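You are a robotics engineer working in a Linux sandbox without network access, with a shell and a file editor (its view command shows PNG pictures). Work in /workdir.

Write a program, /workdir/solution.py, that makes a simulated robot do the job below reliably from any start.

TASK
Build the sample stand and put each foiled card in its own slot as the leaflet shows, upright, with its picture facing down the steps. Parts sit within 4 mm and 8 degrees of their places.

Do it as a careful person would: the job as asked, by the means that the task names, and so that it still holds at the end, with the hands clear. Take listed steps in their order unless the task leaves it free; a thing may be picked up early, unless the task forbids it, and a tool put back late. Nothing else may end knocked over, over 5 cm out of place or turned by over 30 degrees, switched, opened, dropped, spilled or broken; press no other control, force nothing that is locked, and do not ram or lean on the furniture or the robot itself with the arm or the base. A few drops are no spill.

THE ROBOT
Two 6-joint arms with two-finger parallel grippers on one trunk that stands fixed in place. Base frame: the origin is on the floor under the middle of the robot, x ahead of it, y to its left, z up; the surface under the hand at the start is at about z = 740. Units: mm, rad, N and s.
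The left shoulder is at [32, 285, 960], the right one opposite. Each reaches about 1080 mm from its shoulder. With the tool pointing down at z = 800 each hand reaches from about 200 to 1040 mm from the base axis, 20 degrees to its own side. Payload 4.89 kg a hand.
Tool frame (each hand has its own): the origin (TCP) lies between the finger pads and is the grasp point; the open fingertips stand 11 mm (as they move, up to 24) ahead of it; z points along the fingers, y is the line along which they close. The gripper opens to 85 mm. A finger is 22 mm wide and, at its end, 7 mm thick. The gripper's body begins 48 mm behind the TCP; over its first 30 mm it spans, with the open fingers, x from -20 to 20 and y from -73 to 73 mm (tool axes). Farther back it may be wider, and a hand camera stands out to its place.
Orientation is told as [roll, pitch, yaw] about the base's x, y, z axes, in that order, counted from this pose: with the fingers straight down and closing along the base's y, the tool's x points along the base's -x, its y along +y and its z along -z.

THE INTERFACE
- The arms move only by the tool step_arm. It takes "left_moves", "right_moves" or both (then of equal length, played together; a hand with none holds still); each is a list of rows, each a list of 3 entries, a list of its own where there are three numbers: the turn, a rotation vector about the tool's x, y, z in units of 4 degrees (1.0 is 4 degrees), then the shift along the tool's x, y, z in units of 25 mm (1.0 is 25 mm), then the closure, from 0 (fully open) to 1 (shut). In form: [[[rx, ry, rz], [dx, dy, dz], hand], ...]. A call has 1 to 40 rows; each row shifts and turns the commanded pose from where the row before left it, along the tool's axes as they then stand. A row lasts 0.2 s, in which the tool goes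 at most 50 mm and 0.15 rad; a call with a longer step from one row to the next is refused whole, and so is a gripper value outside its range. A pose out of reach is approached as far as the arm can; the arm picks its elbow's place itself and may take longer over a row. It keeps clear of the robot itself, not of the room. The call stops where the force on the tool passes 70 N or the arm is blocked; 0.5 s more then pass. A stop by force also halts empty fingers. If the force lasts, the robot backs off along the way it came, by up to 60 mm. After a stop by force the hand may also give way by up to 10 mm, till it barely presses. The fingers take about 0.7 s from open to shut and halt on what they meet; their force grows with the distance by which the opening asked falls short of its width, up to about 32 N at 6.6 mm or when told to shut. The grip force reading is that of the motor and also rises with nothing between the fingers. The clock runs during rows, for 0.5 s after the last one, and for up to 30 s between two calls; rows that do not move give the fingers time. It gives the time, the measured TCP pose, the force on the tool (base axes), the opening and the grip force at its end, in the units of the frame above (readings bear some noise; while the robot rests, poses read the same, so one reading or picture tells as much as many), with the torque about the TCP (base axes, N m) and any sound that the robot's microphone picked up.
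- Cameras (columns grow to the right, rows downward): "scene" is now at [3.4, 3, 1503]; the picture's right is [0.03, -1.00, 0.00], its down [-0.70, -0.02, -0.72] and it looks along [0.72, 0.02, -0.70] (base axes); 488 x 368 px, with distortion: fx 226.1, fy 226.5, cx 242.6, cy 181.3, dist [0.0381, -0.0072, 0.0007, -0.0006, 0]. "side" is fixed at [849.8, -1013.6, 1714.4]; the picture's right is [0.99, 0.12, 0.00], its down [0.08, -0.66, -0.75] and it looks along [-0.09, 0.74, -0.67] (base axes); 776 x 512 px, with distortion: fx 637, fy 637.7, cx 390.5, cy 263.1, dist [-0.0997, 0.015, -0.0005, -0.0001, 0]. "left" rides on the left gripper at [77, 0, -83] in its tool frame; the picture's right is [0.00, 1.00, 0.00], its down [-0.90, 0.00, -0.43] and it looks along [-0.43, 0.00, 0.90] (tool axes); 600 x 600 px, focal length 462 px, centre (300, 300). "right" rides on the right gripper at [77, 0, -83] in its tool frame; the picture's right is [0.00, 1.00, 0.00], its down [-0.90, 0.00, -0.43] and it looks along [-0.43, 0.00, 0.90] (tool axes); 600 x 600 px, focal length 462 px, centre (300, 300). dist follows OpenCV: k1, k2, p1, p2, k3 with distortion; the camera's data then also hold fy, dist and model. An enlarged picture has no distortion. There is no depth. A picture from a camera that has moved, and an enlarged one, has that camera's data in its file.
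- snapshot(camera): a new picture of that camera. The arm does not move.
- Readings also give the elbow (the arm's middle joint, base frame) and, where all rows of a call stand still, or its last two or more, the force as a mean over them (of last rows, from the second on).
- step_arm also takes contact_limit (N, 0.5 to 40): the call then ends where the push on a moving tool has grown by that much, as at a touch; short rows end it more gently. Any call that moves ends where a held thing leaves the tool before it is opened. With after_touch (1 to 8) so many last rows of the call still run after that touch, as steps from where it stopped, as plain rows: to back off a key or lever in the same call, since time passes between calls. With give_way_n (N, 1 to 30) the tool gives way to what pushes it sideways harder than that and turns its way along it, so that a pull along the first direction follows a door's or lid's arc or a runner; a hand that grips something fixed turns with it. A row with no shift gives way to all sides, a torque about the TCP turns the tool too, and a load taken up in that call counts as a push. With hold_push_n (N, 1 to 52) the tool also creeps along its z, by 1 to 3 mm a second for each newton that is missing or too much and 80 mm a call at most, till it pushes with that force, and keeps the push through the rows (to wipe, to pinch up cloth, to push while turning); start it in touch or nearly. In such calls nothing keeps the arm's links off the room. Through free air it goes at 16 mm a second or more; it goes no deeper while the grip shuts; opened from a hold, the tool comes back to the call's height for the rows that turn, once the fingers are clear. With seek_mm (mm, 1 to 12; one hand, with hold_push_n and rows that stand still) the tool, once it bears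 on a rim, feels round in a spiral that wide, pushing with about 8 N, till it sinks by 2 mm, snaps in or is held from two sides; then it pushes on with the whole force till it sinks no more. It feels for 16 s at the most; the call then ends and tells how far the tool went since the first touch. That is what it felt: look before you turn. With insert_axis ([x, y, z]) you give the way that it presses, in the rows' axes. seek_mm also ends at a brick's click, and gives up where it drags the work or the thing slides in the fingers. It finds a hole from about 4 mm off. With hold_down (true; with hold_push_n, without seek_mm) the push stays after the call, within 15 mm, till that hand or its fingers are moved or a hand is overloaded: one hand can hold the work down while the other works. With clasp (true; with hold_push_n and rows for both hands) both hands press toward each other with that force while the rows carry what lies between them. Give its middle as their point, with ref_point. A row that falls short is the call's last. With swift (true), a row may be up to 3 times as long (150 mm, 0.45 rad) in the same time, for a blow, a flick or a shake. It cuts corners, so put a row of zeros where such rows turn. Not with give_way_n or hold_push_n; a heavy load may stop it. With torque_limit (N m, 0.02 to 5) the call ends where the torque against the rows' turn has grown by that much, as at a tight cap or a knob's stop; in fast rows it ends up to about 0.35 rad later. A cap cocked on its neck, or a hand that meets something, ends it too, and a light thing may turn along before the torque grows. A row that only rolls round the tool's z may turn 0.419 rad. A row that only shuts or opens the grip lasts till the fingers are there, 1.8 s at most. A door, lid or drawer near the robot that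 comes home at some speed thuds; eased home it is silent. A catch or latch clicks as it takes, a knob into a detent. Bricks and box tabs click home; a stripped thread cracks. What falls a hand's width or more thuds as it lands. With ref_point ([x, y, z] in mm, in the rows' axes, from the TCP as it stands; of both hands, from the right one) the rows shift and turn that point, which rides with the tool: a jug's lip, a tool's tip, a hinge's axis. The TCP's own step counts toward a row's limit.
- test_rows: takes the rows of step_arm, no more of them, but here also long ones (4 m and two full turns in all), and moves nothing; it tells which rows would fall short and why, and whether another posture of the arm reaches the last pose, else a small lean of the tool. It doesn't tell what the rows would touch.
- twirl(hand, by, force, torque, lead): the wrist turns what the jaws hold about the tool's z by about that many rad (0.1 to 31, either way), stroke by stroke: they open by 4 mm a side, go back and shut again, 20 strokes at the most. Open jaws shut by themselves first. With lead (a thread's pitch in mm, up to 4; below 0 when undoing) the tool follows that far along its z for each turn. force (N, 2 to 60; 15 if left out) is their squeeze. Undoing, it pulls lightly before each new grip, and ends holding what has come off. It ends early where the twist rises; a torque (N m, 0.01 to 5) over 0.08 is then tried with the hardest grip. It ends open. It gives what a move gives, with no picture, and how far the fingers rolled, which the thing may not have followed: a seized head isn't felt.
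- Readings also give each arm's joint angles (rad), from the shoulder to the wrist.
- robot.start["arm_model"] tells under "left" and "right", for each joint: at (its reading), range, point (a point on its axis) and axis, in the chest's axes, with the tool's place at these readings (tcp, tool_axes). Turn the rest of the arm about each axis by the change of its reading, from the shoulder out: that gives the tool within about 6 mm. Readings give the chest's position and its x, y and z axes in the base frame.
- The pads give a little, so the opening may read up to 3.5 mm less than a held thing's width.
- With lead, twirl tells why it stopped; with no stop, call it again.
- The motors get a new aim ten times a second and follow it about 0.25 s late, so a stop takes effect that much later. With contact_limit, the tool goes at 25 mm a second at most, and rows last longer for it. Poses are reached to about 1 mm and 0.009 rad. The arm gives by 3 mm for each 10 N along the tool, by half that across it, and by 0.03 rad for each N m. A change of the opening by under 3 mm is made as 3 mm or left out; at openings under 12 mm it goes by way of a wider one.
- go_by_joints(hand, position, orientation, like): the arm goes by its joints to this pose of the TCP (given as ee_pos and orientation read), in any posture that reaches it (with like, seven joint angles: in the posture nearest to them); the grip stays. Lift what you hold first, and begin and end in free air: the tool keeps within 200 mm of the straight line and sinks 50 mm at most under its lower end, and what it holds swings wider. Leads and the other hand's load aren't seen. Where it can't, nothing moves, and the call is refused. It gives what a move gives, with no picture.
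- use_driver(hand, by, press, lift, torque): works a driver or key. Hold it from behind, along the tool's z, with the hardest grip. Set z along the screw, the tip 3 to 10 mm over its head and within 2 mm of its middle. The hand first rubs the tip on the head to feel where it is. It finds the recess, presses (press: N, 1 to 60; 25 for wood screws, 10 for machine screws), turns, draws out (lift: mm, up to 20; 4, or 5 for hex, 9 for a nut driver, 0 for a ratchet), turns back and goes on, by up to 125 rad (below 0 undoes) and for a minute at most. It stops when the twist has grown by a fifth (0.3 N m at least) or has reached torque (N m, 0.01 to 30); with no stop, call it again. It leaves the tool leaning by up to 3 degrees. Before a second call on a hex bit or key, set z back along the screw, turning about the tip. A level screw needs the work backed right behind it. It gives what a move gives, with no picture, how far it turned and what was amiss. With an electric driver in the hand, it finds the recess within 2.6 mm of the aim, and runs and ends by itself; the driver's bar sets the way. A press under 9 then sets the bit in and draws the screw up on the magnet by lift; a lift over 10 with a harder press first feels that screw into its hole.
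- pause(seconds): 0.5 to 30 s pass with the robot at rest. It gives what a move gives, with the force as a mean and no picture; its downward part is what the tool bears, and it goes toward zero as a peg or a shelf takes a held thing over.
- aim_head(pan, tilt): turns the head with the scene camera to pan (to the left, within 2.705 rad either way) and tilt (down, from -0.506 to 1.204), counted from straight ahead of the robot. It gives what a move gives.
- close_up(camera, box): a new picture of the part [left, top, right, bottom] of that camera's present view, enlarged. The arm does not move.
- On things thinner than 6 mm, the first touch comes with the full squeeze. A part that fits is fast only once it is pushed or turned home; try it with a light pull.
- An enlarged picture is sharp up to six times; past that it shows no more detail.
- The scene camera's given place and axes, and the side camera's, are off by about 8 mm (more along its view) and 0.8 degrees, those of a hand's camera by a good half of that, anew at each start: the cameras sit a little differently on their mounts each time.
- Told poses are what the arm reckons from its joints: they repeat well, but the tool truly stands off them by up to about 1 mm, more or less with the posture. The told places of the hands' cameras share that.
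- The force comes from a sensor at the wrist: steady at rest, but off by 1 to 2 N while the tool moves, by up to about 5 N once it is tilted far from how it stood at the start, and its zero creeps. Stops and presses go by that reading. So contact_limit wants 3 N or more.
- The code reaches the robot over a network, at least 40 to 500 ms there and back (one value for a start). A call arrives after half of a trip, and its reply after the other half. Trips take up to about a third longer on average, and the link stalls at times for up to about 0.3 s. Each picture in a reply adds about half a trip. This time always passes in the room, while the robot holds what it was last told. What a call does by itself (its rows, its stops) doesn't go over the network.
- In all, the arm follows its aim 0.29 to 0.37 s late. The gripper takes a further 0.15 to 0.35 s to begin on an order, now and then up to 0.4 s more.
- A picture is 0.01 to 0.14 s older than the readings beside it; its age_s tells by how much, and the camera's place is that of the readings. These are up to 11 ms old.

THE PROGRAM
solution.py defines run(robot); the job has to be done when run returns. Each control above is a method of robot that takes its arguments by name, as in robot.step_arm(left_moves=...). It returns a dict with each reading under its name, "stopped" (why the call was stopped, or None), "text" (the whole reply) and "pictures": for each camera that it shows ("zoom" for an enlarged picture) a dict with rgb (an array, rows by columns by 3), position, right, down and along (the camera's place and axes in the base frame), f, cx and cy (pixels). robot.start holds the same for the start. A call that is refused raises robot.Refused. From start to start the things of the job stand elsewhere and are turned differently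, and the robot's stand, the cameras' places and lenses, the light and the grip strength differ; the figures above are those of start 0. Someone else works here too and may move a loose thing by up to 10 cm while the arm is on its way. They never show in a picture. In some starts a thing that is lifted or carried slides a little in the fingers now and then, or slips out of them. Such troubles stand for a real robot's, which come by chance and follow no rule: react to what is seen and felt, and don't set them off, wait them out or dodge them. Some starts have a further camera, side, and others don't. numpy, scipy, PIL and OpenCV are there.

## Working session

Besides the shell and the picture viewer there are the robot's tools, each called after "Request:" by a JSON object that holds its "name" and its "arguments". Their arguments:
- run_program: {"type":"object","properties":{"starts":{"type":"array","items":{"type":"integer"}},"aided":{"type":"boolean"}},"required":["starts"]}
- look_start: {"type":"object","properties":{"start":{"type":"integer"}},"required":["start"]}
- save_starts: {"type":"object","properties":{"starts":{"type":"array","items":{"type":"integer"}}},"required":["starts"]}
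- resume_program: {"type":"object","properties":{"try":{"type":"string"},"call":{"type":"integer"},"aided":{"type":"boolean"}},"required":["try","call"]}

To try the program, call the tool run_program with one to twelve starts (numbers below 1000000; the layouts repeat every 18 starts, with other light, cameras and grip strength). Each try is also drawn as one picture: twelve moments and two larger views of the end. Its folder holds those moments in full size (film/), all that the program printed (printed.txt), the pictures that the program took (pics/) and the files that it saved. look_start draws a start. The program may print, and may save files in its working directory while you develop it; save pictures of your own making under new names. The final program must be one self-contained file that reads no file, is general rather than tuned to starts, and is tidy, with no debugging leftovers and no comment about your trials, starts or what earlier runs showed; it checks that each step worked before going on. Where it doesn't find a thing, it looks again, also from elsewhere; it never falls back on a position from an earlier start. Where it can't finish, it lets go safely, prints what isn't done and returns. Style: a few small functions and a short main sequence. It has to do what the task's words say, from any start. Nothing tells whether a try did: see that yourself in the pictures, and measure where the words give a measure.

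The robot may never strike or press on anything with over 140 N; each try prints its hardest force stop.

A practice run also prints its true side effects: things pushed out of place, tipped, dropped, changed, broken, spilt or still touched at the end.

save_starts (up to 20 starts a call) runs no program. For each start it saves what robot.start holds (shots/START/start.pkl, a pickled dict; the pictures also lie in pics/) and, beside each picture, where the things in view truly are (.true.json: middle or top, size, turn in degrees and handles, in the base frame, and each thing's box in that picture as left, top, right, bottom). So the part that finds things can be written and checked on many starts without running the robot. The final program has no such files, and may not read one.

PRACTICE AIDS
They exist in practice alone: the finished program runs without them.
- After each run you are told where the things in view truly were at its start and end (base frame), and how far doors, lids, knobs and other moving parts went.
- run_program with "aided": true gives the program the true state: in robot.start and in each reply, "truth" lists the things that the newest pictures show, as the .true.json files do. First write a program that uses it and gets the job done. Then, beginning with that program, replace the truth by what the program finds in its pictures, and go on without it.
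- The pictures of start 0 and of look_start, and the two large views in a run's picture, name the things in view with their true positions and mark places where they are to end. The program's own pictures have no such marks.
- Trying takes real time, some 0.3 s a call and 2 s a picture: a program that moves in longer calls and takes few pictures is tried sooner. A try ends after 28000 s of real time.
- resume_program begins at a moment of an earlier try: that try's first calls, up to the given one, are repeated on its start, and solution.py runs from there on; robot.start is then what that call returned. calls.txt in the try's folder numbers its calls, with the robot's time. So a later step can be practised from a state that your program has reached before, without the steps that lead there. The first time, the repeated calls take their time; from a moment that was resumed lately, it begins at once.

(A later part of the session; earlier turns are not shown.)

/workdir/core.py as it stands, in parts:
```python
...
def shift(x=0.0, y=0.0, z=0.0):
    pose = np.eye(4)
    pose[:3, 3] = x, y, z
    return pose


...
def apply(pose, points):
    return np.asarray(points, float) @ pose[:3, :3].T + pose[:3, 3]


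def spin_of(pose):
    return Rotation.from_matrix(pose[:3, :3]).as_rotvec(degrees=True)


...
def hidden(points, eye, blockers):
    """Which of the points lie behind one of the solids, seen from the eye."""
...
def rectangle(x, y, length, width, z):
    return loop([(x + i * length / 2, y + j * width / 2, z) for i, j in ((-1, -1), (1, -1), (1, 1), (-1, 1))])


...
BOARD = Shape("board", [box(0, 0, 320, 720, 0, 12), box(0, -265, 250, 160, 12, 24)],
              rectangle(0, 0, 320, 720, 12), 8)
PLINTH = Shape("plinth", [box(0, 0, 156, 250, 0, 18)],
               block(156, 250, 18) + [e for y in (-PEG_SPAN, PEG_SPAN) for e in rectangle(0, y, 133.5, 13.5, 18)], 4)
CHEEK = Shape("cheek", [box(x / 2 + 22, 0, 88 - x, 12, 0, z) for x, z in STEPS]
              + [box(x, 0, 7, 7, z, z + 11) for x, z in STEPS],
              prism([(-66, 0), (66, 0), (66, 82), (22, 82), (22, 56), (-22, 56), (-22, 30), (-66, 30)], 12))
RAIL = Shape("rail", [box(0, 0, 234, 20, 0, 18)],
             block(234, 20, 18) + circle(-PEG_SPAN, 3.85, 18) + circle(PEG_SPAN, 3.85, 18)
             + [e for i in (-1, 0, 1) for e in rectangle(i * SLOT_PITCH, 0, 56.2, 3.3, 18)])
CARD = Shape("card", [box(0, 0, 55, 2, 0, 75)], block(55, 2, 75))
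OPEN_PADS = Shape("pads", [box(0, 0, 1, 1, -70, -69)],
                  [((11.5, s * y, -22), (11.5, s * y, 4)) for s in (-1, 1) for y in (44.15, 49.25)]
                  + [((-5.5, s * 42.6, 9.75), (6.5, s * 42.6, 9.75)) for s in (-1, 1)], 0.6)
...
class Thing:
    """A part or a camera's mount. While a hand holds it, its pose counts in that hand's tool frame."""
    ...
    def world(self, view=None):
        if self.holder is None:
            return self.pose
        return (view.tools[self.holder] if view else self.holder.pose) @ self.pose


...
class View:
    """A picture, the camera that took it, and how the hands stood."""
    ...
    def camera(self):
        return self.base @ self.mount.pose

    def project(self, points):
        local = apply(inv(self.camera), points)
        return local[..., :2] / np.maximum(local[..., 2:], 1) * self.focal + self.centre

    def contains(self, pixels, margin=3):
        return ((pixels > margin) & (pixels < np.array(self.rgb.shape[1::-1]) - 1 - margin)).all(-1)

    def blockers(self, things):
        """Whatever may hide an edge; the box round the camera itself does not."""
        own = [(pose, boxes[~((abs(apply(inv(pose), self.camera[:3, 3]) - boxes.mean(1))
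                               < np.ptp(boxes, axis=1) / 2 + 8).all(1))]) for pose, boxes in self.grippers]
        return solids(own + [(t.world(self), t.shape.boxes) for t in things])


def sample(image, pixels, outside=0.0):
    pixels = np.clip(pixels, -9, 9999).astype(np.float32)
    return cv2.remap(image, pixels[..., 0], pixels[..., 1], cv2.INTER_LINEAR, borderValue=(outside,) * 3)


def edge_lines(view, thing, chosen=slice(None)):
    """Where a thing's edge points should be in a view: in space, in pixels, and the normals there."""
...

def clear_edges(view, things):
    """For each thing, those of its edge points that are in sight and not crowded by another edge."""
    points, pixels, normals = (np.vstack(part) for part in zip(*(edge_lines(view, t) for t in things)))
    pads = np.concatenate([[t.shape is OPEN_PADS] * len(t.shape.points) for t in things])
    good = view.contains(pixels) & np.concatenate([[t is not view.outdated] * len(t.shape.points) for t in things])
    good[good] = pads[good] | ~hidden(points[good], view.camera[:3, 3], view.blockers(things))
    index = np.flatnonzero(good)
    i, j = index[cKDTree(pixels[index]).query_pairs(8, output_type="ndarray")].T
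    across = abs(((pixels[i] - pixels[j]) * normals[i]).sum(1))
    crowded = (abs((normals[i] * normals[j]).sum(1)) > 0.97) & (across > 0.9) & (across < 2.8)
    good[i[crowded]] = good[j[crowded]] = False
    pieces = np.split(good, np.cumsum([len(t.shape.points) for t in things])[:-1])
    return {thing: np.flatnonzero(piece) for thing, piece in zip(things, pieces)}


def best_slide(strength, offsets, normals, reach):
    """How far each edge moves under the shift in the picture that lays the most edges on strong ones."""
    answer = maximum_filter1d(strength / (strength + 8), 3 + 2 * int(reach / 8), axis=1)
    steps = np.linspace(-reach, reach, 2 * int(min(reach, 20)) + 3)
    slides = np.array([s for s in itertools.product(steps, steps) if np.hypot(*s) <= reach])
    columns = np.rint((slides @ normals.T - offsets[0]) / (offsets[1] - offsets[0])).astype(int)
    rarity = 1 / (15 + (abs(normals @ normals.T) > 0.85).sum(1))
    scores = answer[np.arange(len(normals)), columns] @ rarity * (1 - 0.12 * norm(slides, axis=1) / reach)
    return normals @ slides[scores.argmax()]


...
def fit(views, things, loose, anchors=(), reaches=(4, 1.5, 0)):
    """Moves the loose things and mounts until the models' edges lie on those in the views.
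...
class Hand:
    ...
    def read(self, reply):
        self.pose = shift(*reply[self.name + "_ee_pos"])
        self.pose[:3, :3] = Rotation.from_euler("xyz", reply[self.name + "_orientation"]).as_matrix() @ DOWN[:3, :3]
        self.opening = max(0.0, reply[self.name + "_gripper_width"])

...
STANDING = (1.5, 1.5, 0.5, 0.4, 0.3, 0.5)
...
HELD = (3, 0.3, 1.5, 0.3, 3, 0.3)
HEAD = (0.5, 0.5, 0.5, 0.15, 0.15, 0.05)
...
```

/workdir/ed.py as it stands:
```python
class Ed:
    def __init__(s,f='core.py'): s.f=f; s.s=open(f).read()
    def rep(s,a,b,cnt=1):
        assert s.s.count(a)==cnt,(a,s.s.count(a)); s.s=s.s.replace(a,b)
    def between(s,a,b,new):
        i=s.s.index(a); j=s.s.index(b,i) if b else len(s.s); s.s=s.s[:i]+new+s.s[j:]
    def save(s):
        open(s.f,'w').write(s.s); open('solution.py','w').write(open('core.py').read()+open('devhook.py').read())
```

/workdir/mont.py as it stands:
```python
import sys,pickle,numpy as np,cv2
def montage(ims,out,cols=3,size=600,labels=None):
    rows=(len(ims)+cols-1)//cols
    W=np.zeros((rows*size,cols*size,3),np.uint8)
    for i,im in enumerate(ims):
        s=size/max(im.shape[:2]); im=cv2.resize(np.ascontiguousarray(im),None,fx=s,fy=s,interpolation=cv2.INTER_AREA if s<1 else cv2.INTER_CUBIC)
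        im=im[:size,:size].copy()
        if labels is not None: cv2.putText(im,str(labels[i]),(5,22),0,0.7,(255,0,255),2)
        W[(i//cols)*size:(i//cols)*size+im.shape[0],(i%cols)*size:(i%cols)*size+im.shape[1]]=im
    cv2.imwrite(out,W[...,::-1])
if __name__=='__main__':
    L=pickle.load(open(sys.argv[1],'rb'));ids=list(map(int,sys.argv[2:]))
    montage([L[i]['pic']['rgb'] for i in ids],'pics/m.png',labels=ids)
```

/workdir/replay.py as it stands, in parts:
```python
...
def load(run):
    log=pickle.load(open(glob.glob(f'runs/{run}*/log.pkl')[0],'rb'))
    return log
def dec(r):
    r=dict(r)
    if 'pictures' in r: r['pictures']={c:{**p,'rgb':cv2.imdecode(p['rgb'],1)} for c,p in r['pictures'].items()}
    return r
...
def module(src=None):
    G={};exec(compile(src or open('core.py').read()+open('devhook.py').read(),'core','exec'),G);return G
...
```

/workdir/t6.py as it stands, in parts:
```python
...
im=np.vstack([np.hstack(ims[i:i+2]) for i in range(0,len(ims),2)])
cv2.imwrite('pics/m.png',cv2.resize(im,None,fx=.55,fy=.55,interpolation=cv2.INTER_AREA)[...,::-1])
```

```bash
cd /workdir && python3 - <<'E'
from ed import Ed
e=Ed()
e.between('def clear_edges','def best_slide','''def clear_edges(view, things):
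    """For each thing, its edge points that are in sight and not crowded by another edge; of a card, the outline counts."""
    points, pixels, normals = (np.vstack(part) for part in zip(*(edge_lines(view, t) for t in things)))
    owner = np.repeat(np.arange(len(things)), [len(t.shape.points) for t in things])
    pads, card, stale = np.array([(t.shape is OPEN_PADS, t.shape is CARD, t is view.outdated) for t in things])[owner].T
    good = view.contains(pixels) & ~stale
    good[good] = pads[good] | ~hidden(points[good], view.camera[:3, 3], view.blockers(things))
    middles = view.project([apply(t.world(view), t.shape.boxes[0].mean(0)) for t in things])
    outward = abs(((pixels - middles[owner]) * normals).sum(1))
    pairs = np.flatnonzero(good)[cKDTree(pixels[good]).query_pairs(8, output_type="ndarray")]
    i, j = np.vstack([pairs, pairs[:, ::-1]]).T
    across = abs(((pixels[i] - pixels[j]) * normals[i]).sum(1))
    crowded = (abs((normals[i] * normals[j]).sum(1)) > 0.97) & (across > 0.9) & (across < 2.8)
    good[i[crowded & ~(card[i] & (owner[i] == owner[j]) & (outward[i] > outward[j]))]] = False
    return {thing: np.flatnonzero(good[owner == k]) for k, thing in enumerate(things)}


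''')
e.save()
E
cat > hb.py <<'E'
import sys,time,types
from replay import *
G=module(open('core.py').read());globals().update({k:v for k,v in G.items() if not k.startswith('__')})
np.set_printoptions(precision=1,suppress=True,linewidth=170)
SH={s.name:s for s in(BOARD,PLINTH,CHEEK,RAIL,CARD)}
class H:pass
def samples(*runs):
    for r in runs or sorted(glob.glob('held/*.pkl')):
        yield from pickle.load(open(r if '/' in r else f'held/{r}.pkl','rb'))
def build(s):
    hands=[]
    for p,o,m in s['hands']:
        h=H();h.pose,h.opening,h.mount=p,o,Thing(None,m);hands.append(h)
    h=hands[s['hand']=='right']
    pics=[list(dec({'pictures':p})['pictures'].values())[0] for p in s['pics']]
    views=[View(pics[0],h.pose,h.mount,hands),View(pics[1],s['headbase'],Thing(None,s['head']),hands)]
    things=[Thing(SH[n],p) for n,p,l in s['things']];sup=[things[i] for i in s['sup']]
    part=Thing(SH[s['shape']],s['nominal'],h);part.pivot=s['pivot']
    return views,things+[part],part,sup
def delta(s,pose):
    d=inv(s['nominal']@shift(*s['pivot']))@pose@shift(*s['pivot']);return np.r_[d[:3,3],spin_of(d)]
E
cat > th1.py <<'E'
from hb import *
for s in samples(*sys.argv[1:]):
    if not s['first']:continue
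    views,things,part,sup=build(s)
    fit(views,things,{**dict.fromkeys(sup,STANDING),views[-1].mount:HEAD},reaches=(4,1.5,0))
    res=[]
    for z in (0,-6,-12,-18,-24):
        part.pose=s['nominal']@shift(z=z)
        sh=fit(views,things,{part:(3,.01,3,.01,3,.01)},reaches=(5,2,1,0))[part];res.append((sh,delta(s,part.pose),part.pose))
    best=max(res,key=lambda r:r[0]);other=max([r[0] for r in res if abs(r[1][2]-best[1][2])>2]+[0])
    part.pose=best[2];sh2=fit(views,things,{part:HELD},reaches=(.7,0))[part];d=delta(s,part.pose)
    foot=(inv(best[2])@part.pose)[1,3]
    print(s['run'][4:],s['picked'],s['n'],s['shape'],(s['label'] or [''])[0],'%.2f/%.2f'%(best[0],other),best[1][[0,2,4]],'free %.2f foot y %.2f yaw %.2f'%(sh2,foot,d[5]),flush=True)
E
(OMP_NUM_THREADS=1 python3 th1.py 010_start5 010_start101 010_start102 010_start103 010_start105 > /tmp/h1.txt &  OMP_NUM_THREADS=1 python3 th1.py 010_start106 008_start2 008_start8 008_start14 008_start5 > /tmp/h2.txt; wait); cat /tmp/h1.txt /tmp/h2.txt > /tmp/h.txt; wc -l /tmp/h.txt; python3 - <<'E'
import re,numpy as np
rows=[]
for l in open('/tmp/h.txt'):
    m=re.match(r'(\S+) (\d+) (\d+) (\w+) (\w*) (\S+)/(\S+) \[(.*)\] free (\S+) foot y (\S+) yaw (\S+)',l)
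    g=m.groups();d=list(map(float,g[7].split()))
    rows.append((g[0],g[3]+g[4],float(g[5]),float(g[6]),*d,float(g[8]),float(g[9]),float(g[10])))
    if max(abs(d[0]),abs(d[1]))>2.2 or abs(d[2])>2.5 or float(g[5])-float(g[6])<.1: print(l.strip())
for k in sorted({r[1] for r in rows}):
    a=np.array([r[2:] for r in rows if r[1]==k]);print(k,len(a),'share min %.2f med %.2f'%(a[:,0].min(),np.median(a[:,0])),'med dx dz pitch',np.median(a[:,2:5],0).round(2),'foot y %.2f±%.2f yaw %.2f±%.2f'%(a[:,6].mean(),a[:,6].std(),a[:,7].mean(),a[:,7].std()))
E
```

```text
138 /tmp/h.txt
start5 33 34 cheek  0.72/0.45 [ 0.5 -2.8  1.1] free 0.89 foot y -0.04 yaw -0.26
start5 235 236 card black 0.86/0.81 [-0.1  1.2  0. ] free 0.88 foot y -0.03 yaw 0.02
start101 33 34 cheek  0.89/0.26 [ 0.6 -7.5  3. ] free 0.90 foot y -0.15 yaw -0.08
start101 183 184 card black 0.81/0.72 [-0.5  0.8 -0.3] free 0.86 foot y -0.00 yaw 0.12
start101 204 205 card black 0.82/0.81 [-0.5  1.6 -0.3] free 0.88 foot y -0.14 yaw 0.06
start101 225 226 card cream 0.69/0.66 [-0.2  1.  -0.1] free 0.84 foot y -0.29 yaw -0.02
start101 246 247 card blue 0.55/0.53 [ -2.3 -11.5   0. ] free 0.59 foot y -0.27 yaw 0.07
start101 288 289 card black 0.85/0.76 [-0.2  0.5  0.1] free 0.93 foot y 0.02 yaw 0.02
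start101 309 310 card cream 0.67/0.60 [-0.2  1.3 -0. ] free 0.84 foot y 0.17 yaw -0.11
start102 32 33 cheek  0.75/0.66 [-0.8  1.2 -0.1] free 0.90 foot y -0.10 yaw -0.22
start102 140 141 card cream 0.84/0.70 [  0.8 -19.2  -0.3] free 0.90 foot y -0.16 yaw -0.20
start102 140 153 card cream 0.75/0.68 [  0.7 -19.2  -0.4] free 0.91 foot y 0.13 yaw -0.22
start102 140 165 card cream 0.86/0.65 [  0.6 -18.9  -0.4] free 0.91 foot y 0.10 yaw -0.24
start102 140 177 card cream 0.81/0.64 [  0.4 -19.   -0.3] free 0.91 foot y 0.45 yaw -0.36
start102 140 189 card cream 0.80/0.59 [  0.6 -19.2  -0.2] free 0.88 foot y 0.64 yaw -0.18
start102 140 201 card cream 0.69/0.68 [ 0.5 -0.9 -0.2] free 0.71 foot y 0.28 yaw 0.03
start103 139 140 card cream 0.71/0.70 [ 0.4  0.9 -0.1] free 0.89 foot y -0.23 yaw -0.00
start103 193 194 card blue 0.39/0.36 [  2.8 -28.8  -0.1] free 0.37 foot y -0.06 yaw 0.16
start103 214 215 card black 0.77/0.68 [ 0.3  0.2 -0. ] free 0.85 foot y 0.00 yaw 0.07
start103 235 236 card black 0.54/0.49 [-6.   0.7 -0.3] free 0.60 foot y -0.12 yaw -0.27
start103 256 257 card cream 0.70/0.61 [-1.1  1.3  0.3] free 0.79 foot y 0.13 yaw -0.17
start103 298 299 card blue 0.43/0.42 [-0.9  1.3  0.3] free 0.59 foot y -0.28 yaw 0.44
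start103 298 311 card blue 0.49/0.43 [  2.4 -25.3   0.7] free 0.56 foot y 0.13 yaw 0.04
start105 56 57 cheek  0.80/0.76 [0.2 0.2 0.7] free 0.73 foot y 0.11 yaw 0.12
start105 141 142 card cream 0.38/0.27 [-6.8 -2.7  0.3] free 0.40 foot y -0.21 yaw -0.13
start105 162 163 card blue 0.86/0.84 [-0.1  1.4  0.5] free 0.82 foot y 0.09 yaw 0.02
start105 162 175 card blue 0.87/0.83 [ 0.  -0.8  0.4] free 0.80 foot y 0.15 yaw 0.07
start105 195 196 card black 0.88/0.83 [0.4 0.6 0.1] free 0.76 foot y -0.10 yaw -0.12
start105 216 217 card black 0.93/0.84 [-0.6  1.4 -0.1] free 0.82 foot y -0.08 yaw 0.06
start105 237 238 card cream 0.81/0.80 [0.1 1.8 0.5] free 0.78 foot y -0.05 yaw -0.22
start105 321 322 card cream 0.76/0.68 [-0.6  2.   0.3] free 0.80 foot y -0.05 yaw -0.21
start106 79 92 rail  0.83/0.39 [-0.  -3.1  0.6] free 0.84 foot y -0.05 yaw -0.09
start106 200 225 card blue 0.84/0.83 [ 0.4 -1.8  0.1] free 0.87 foot y 0.05 yaw 0.16
start106 200 237 card blue 0.88/0.85 [0.4 0.6 0.2] free 0.89 foot y -0.03 yaw -0.01
start106 200 249 card blue 0.86/0.82 [0.4 0.5 0.3] free 0.88 foot y 0.13 yaw 0.01
start106 200 261 card blue 0.87/0.80 [0.4 0.8 0.1] free 0.92 foot y 0.06 yaw 0.12
start2 32 46 cheek  0.69/0.20 [0.3 2.4 0.8] free 0.70 foot y 0.00 yaw -0.07
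start2 32 59 cheek  0.78/0.24 [0.4 2.4 1.4] free 0.78 foot y -0.03 yaw -0.02
start2 32 72 cheek  0.72/0.24 [0.6 2.7 2.4] free 0.78 foot y -0.06 yaw -0.04
start2 92 105 cheek  0.86/0.80 [-0.2 -1.1  1.1] free 0.89 foot y 0.02 yaw -0.02
start2 189 190 card cream 0.85/0.81 [-0.3  0.3 -0.3] free 0.86 foot y 0.06 yaw -0.12
start2 210 211 card blue 0.89/0.85 [-0.2  1.3  0.2] free 0.85 foot y -0.24 yaw -0.11
start2 231 232 card black 0.81/0.77 [ 0.3  0.2 -0.2] free 0.81 foot y -0.07 yaw -0.14
start2 252 253 card black 0.82/0.80 [ 0.8 -0.   0.2] free 0.82 foot y -0.11 yaw 0.05
start2 273 274 card cream 0.75/0.69 [0.2 1.3 0. ] free 0.79 foot y 0.01 yaw 0.04
start2 294 295 card blue 0.84/0.78 [-0.5  0.8  0.1] free 0.83 foot y 0.13 yaw -0.02
start8 128 129 rail  0.72/0.30 [-1.8 -6.8  0.1] free 0.70 foot y 0.04 yaw 0.06
start8 128 141 rail  0.76/0.29 [ 5.  -7.  -0.2] free 0.76 foot y 0.03 yaw 0.09
start8 182 183 card blue 0.82/0.72 [-0.3  0.   0.1] free 0.81 foot y -0.09 yaw 0.03
start8 224 225 card black 0.83/0.78 [0.1 0.7 0.1] free 0.82 foot y 0.16 yaw 0.24
start8 245 246 card cream 0.71/0.71 [-0.7  0.8 -0.2] free 0.80 foot y -0.10 yaw -0.12
start8 308 309 card black 0.85/0.84 [0.1 0.4 0.3] free 0.83 foot y -0.03 yaw -0.17
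start8 329 330 card cream 0.71/0.65 [-0.1 -5.9  0.2] free 0.65 foot y 0.08 yaw -0.22
start14 168 169 card cream 0.77/0.73 [-0.   0.5 -0.1] free 0.82 foot y -0.21 yaw 0.03
start14 189 190 card blue 0.80/0.76 [-0.3  0.9  0.1] free 0.84 foot y 0.01 yaw -0.02
start14 210 211 card black 0.78/0.70 [-0.4  0.9 -0.2] free 0.79 foot y -0.03 yaw 0.20
start14 231 232 card black 0.85/0.84 [-0.7 -4.3  0.1] free 0.82 foot y -0.13 yaw -0.20
start14 294 295 card blue 0.71/0.68 [-1.3  0.5  0.1] free 0.88 foot y -0.16 yaw -0.17
start14 336 337 card cream 0.61/0.58 [ 0.4 -0.1  1. ] free 0.66 foot y 0.15 yaw -0.17
start5 32 33 cheek  0.86/0.84 [ 0.5 -0.1 -1. ] free 0.84 foot y -0.10 yaw -0.00
start5 32 46 cheek  0.91/0.88 [ 0.8 -2.1  1.7] free 0.91 foot y -0.18 yaw -0.05
start5 32 58 cheek  0.89/0.89 [ 0.9 -2.2  1.6] free 0.88 foot y -0.15 yaw -0.10
start5 32 71 cheek  0.86/0.31 [ 0.6 -0.6  2.7] free 0.86 foot y -0.12 yaw -0.11
start5 32 84 cheek  0.78/0.28 [ 0.7 -0.8  2.7] free 0.83 foot y -0.05 yaw -0.06
start5 104 105 cheek  0.83/0.74 [ 0.1  0.9 -0.2] free 0.87 foot y 0.15 yaw -0.09
cardblack 20 share min 0.54 med 0.84 med dx dz pitch [-0.3  0.6  0. ] foot y -0.04±0.08 yaw -0.00±0.13
cardblue 28 share min 0.39 med 0.84 med dx dz pitch [-0.3  0.8  0.1] foot y -0.05±0.12 yaw 0.02±0.13
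cardcream 29 share min 0.38 med 0.75 med dx dz pitch [ 0.1 -0.1  0. ] foot y 0.04±0.22 yaw -0.11±0.12
cheek 29 share min 0.48 med 0.82 med dx dz pitch [ 0.2 -0.1  0.8] foot y -0.01±0.10 yaw -0.05±0.10
rail 32 share min 0.72 med 0.83 med dx dz pitch [ 0.1 -0.1  0. ] foot y -0.00±0.09 yaw -0.01±0.13
```

```bash
cd /workdir && cat > th2.py <<'E'
from hb import *
ims=[];names=[]
for s in samples():
    if s['shape']!='card' or not s['first'] or s['n']>s['picked']+3:continue
    views,things,part,sup=build(s);v=views[1]
    x,z=np.meshgrid(np.arange(45,-45,-.5),np.arange(95,-35,-.5))
    pts=apply(part.world(),np.stack([x,np.full(x.shape,1.),z],-1))
    im=sample(v.rgb,v.project(pts)).astype(np.uint8).copy()
    cv2.rectangle(im,(35,40),(145,190),(0,255,0),1)
    ims.append(im);names.append(s['run'][9:]+':'+str(s['n']))
ims=ims[:66];c=11
W=np.zeros((260*((len(ims)+c-1)//c),180*c,3),np.uint8)
for k,(im,n) in enumerate(zip(ims,names)):
    cv2.putText(im,n,(2,255),0,.5,(255,0,255),1);W[k//c*260:k//c*260+260,k%c*180:k%c*180+180]=im
cv2.imwrite('pics/m.png',W[...,::-1]);print(len(names))
E
python3 th2.py
```

```text
64
```

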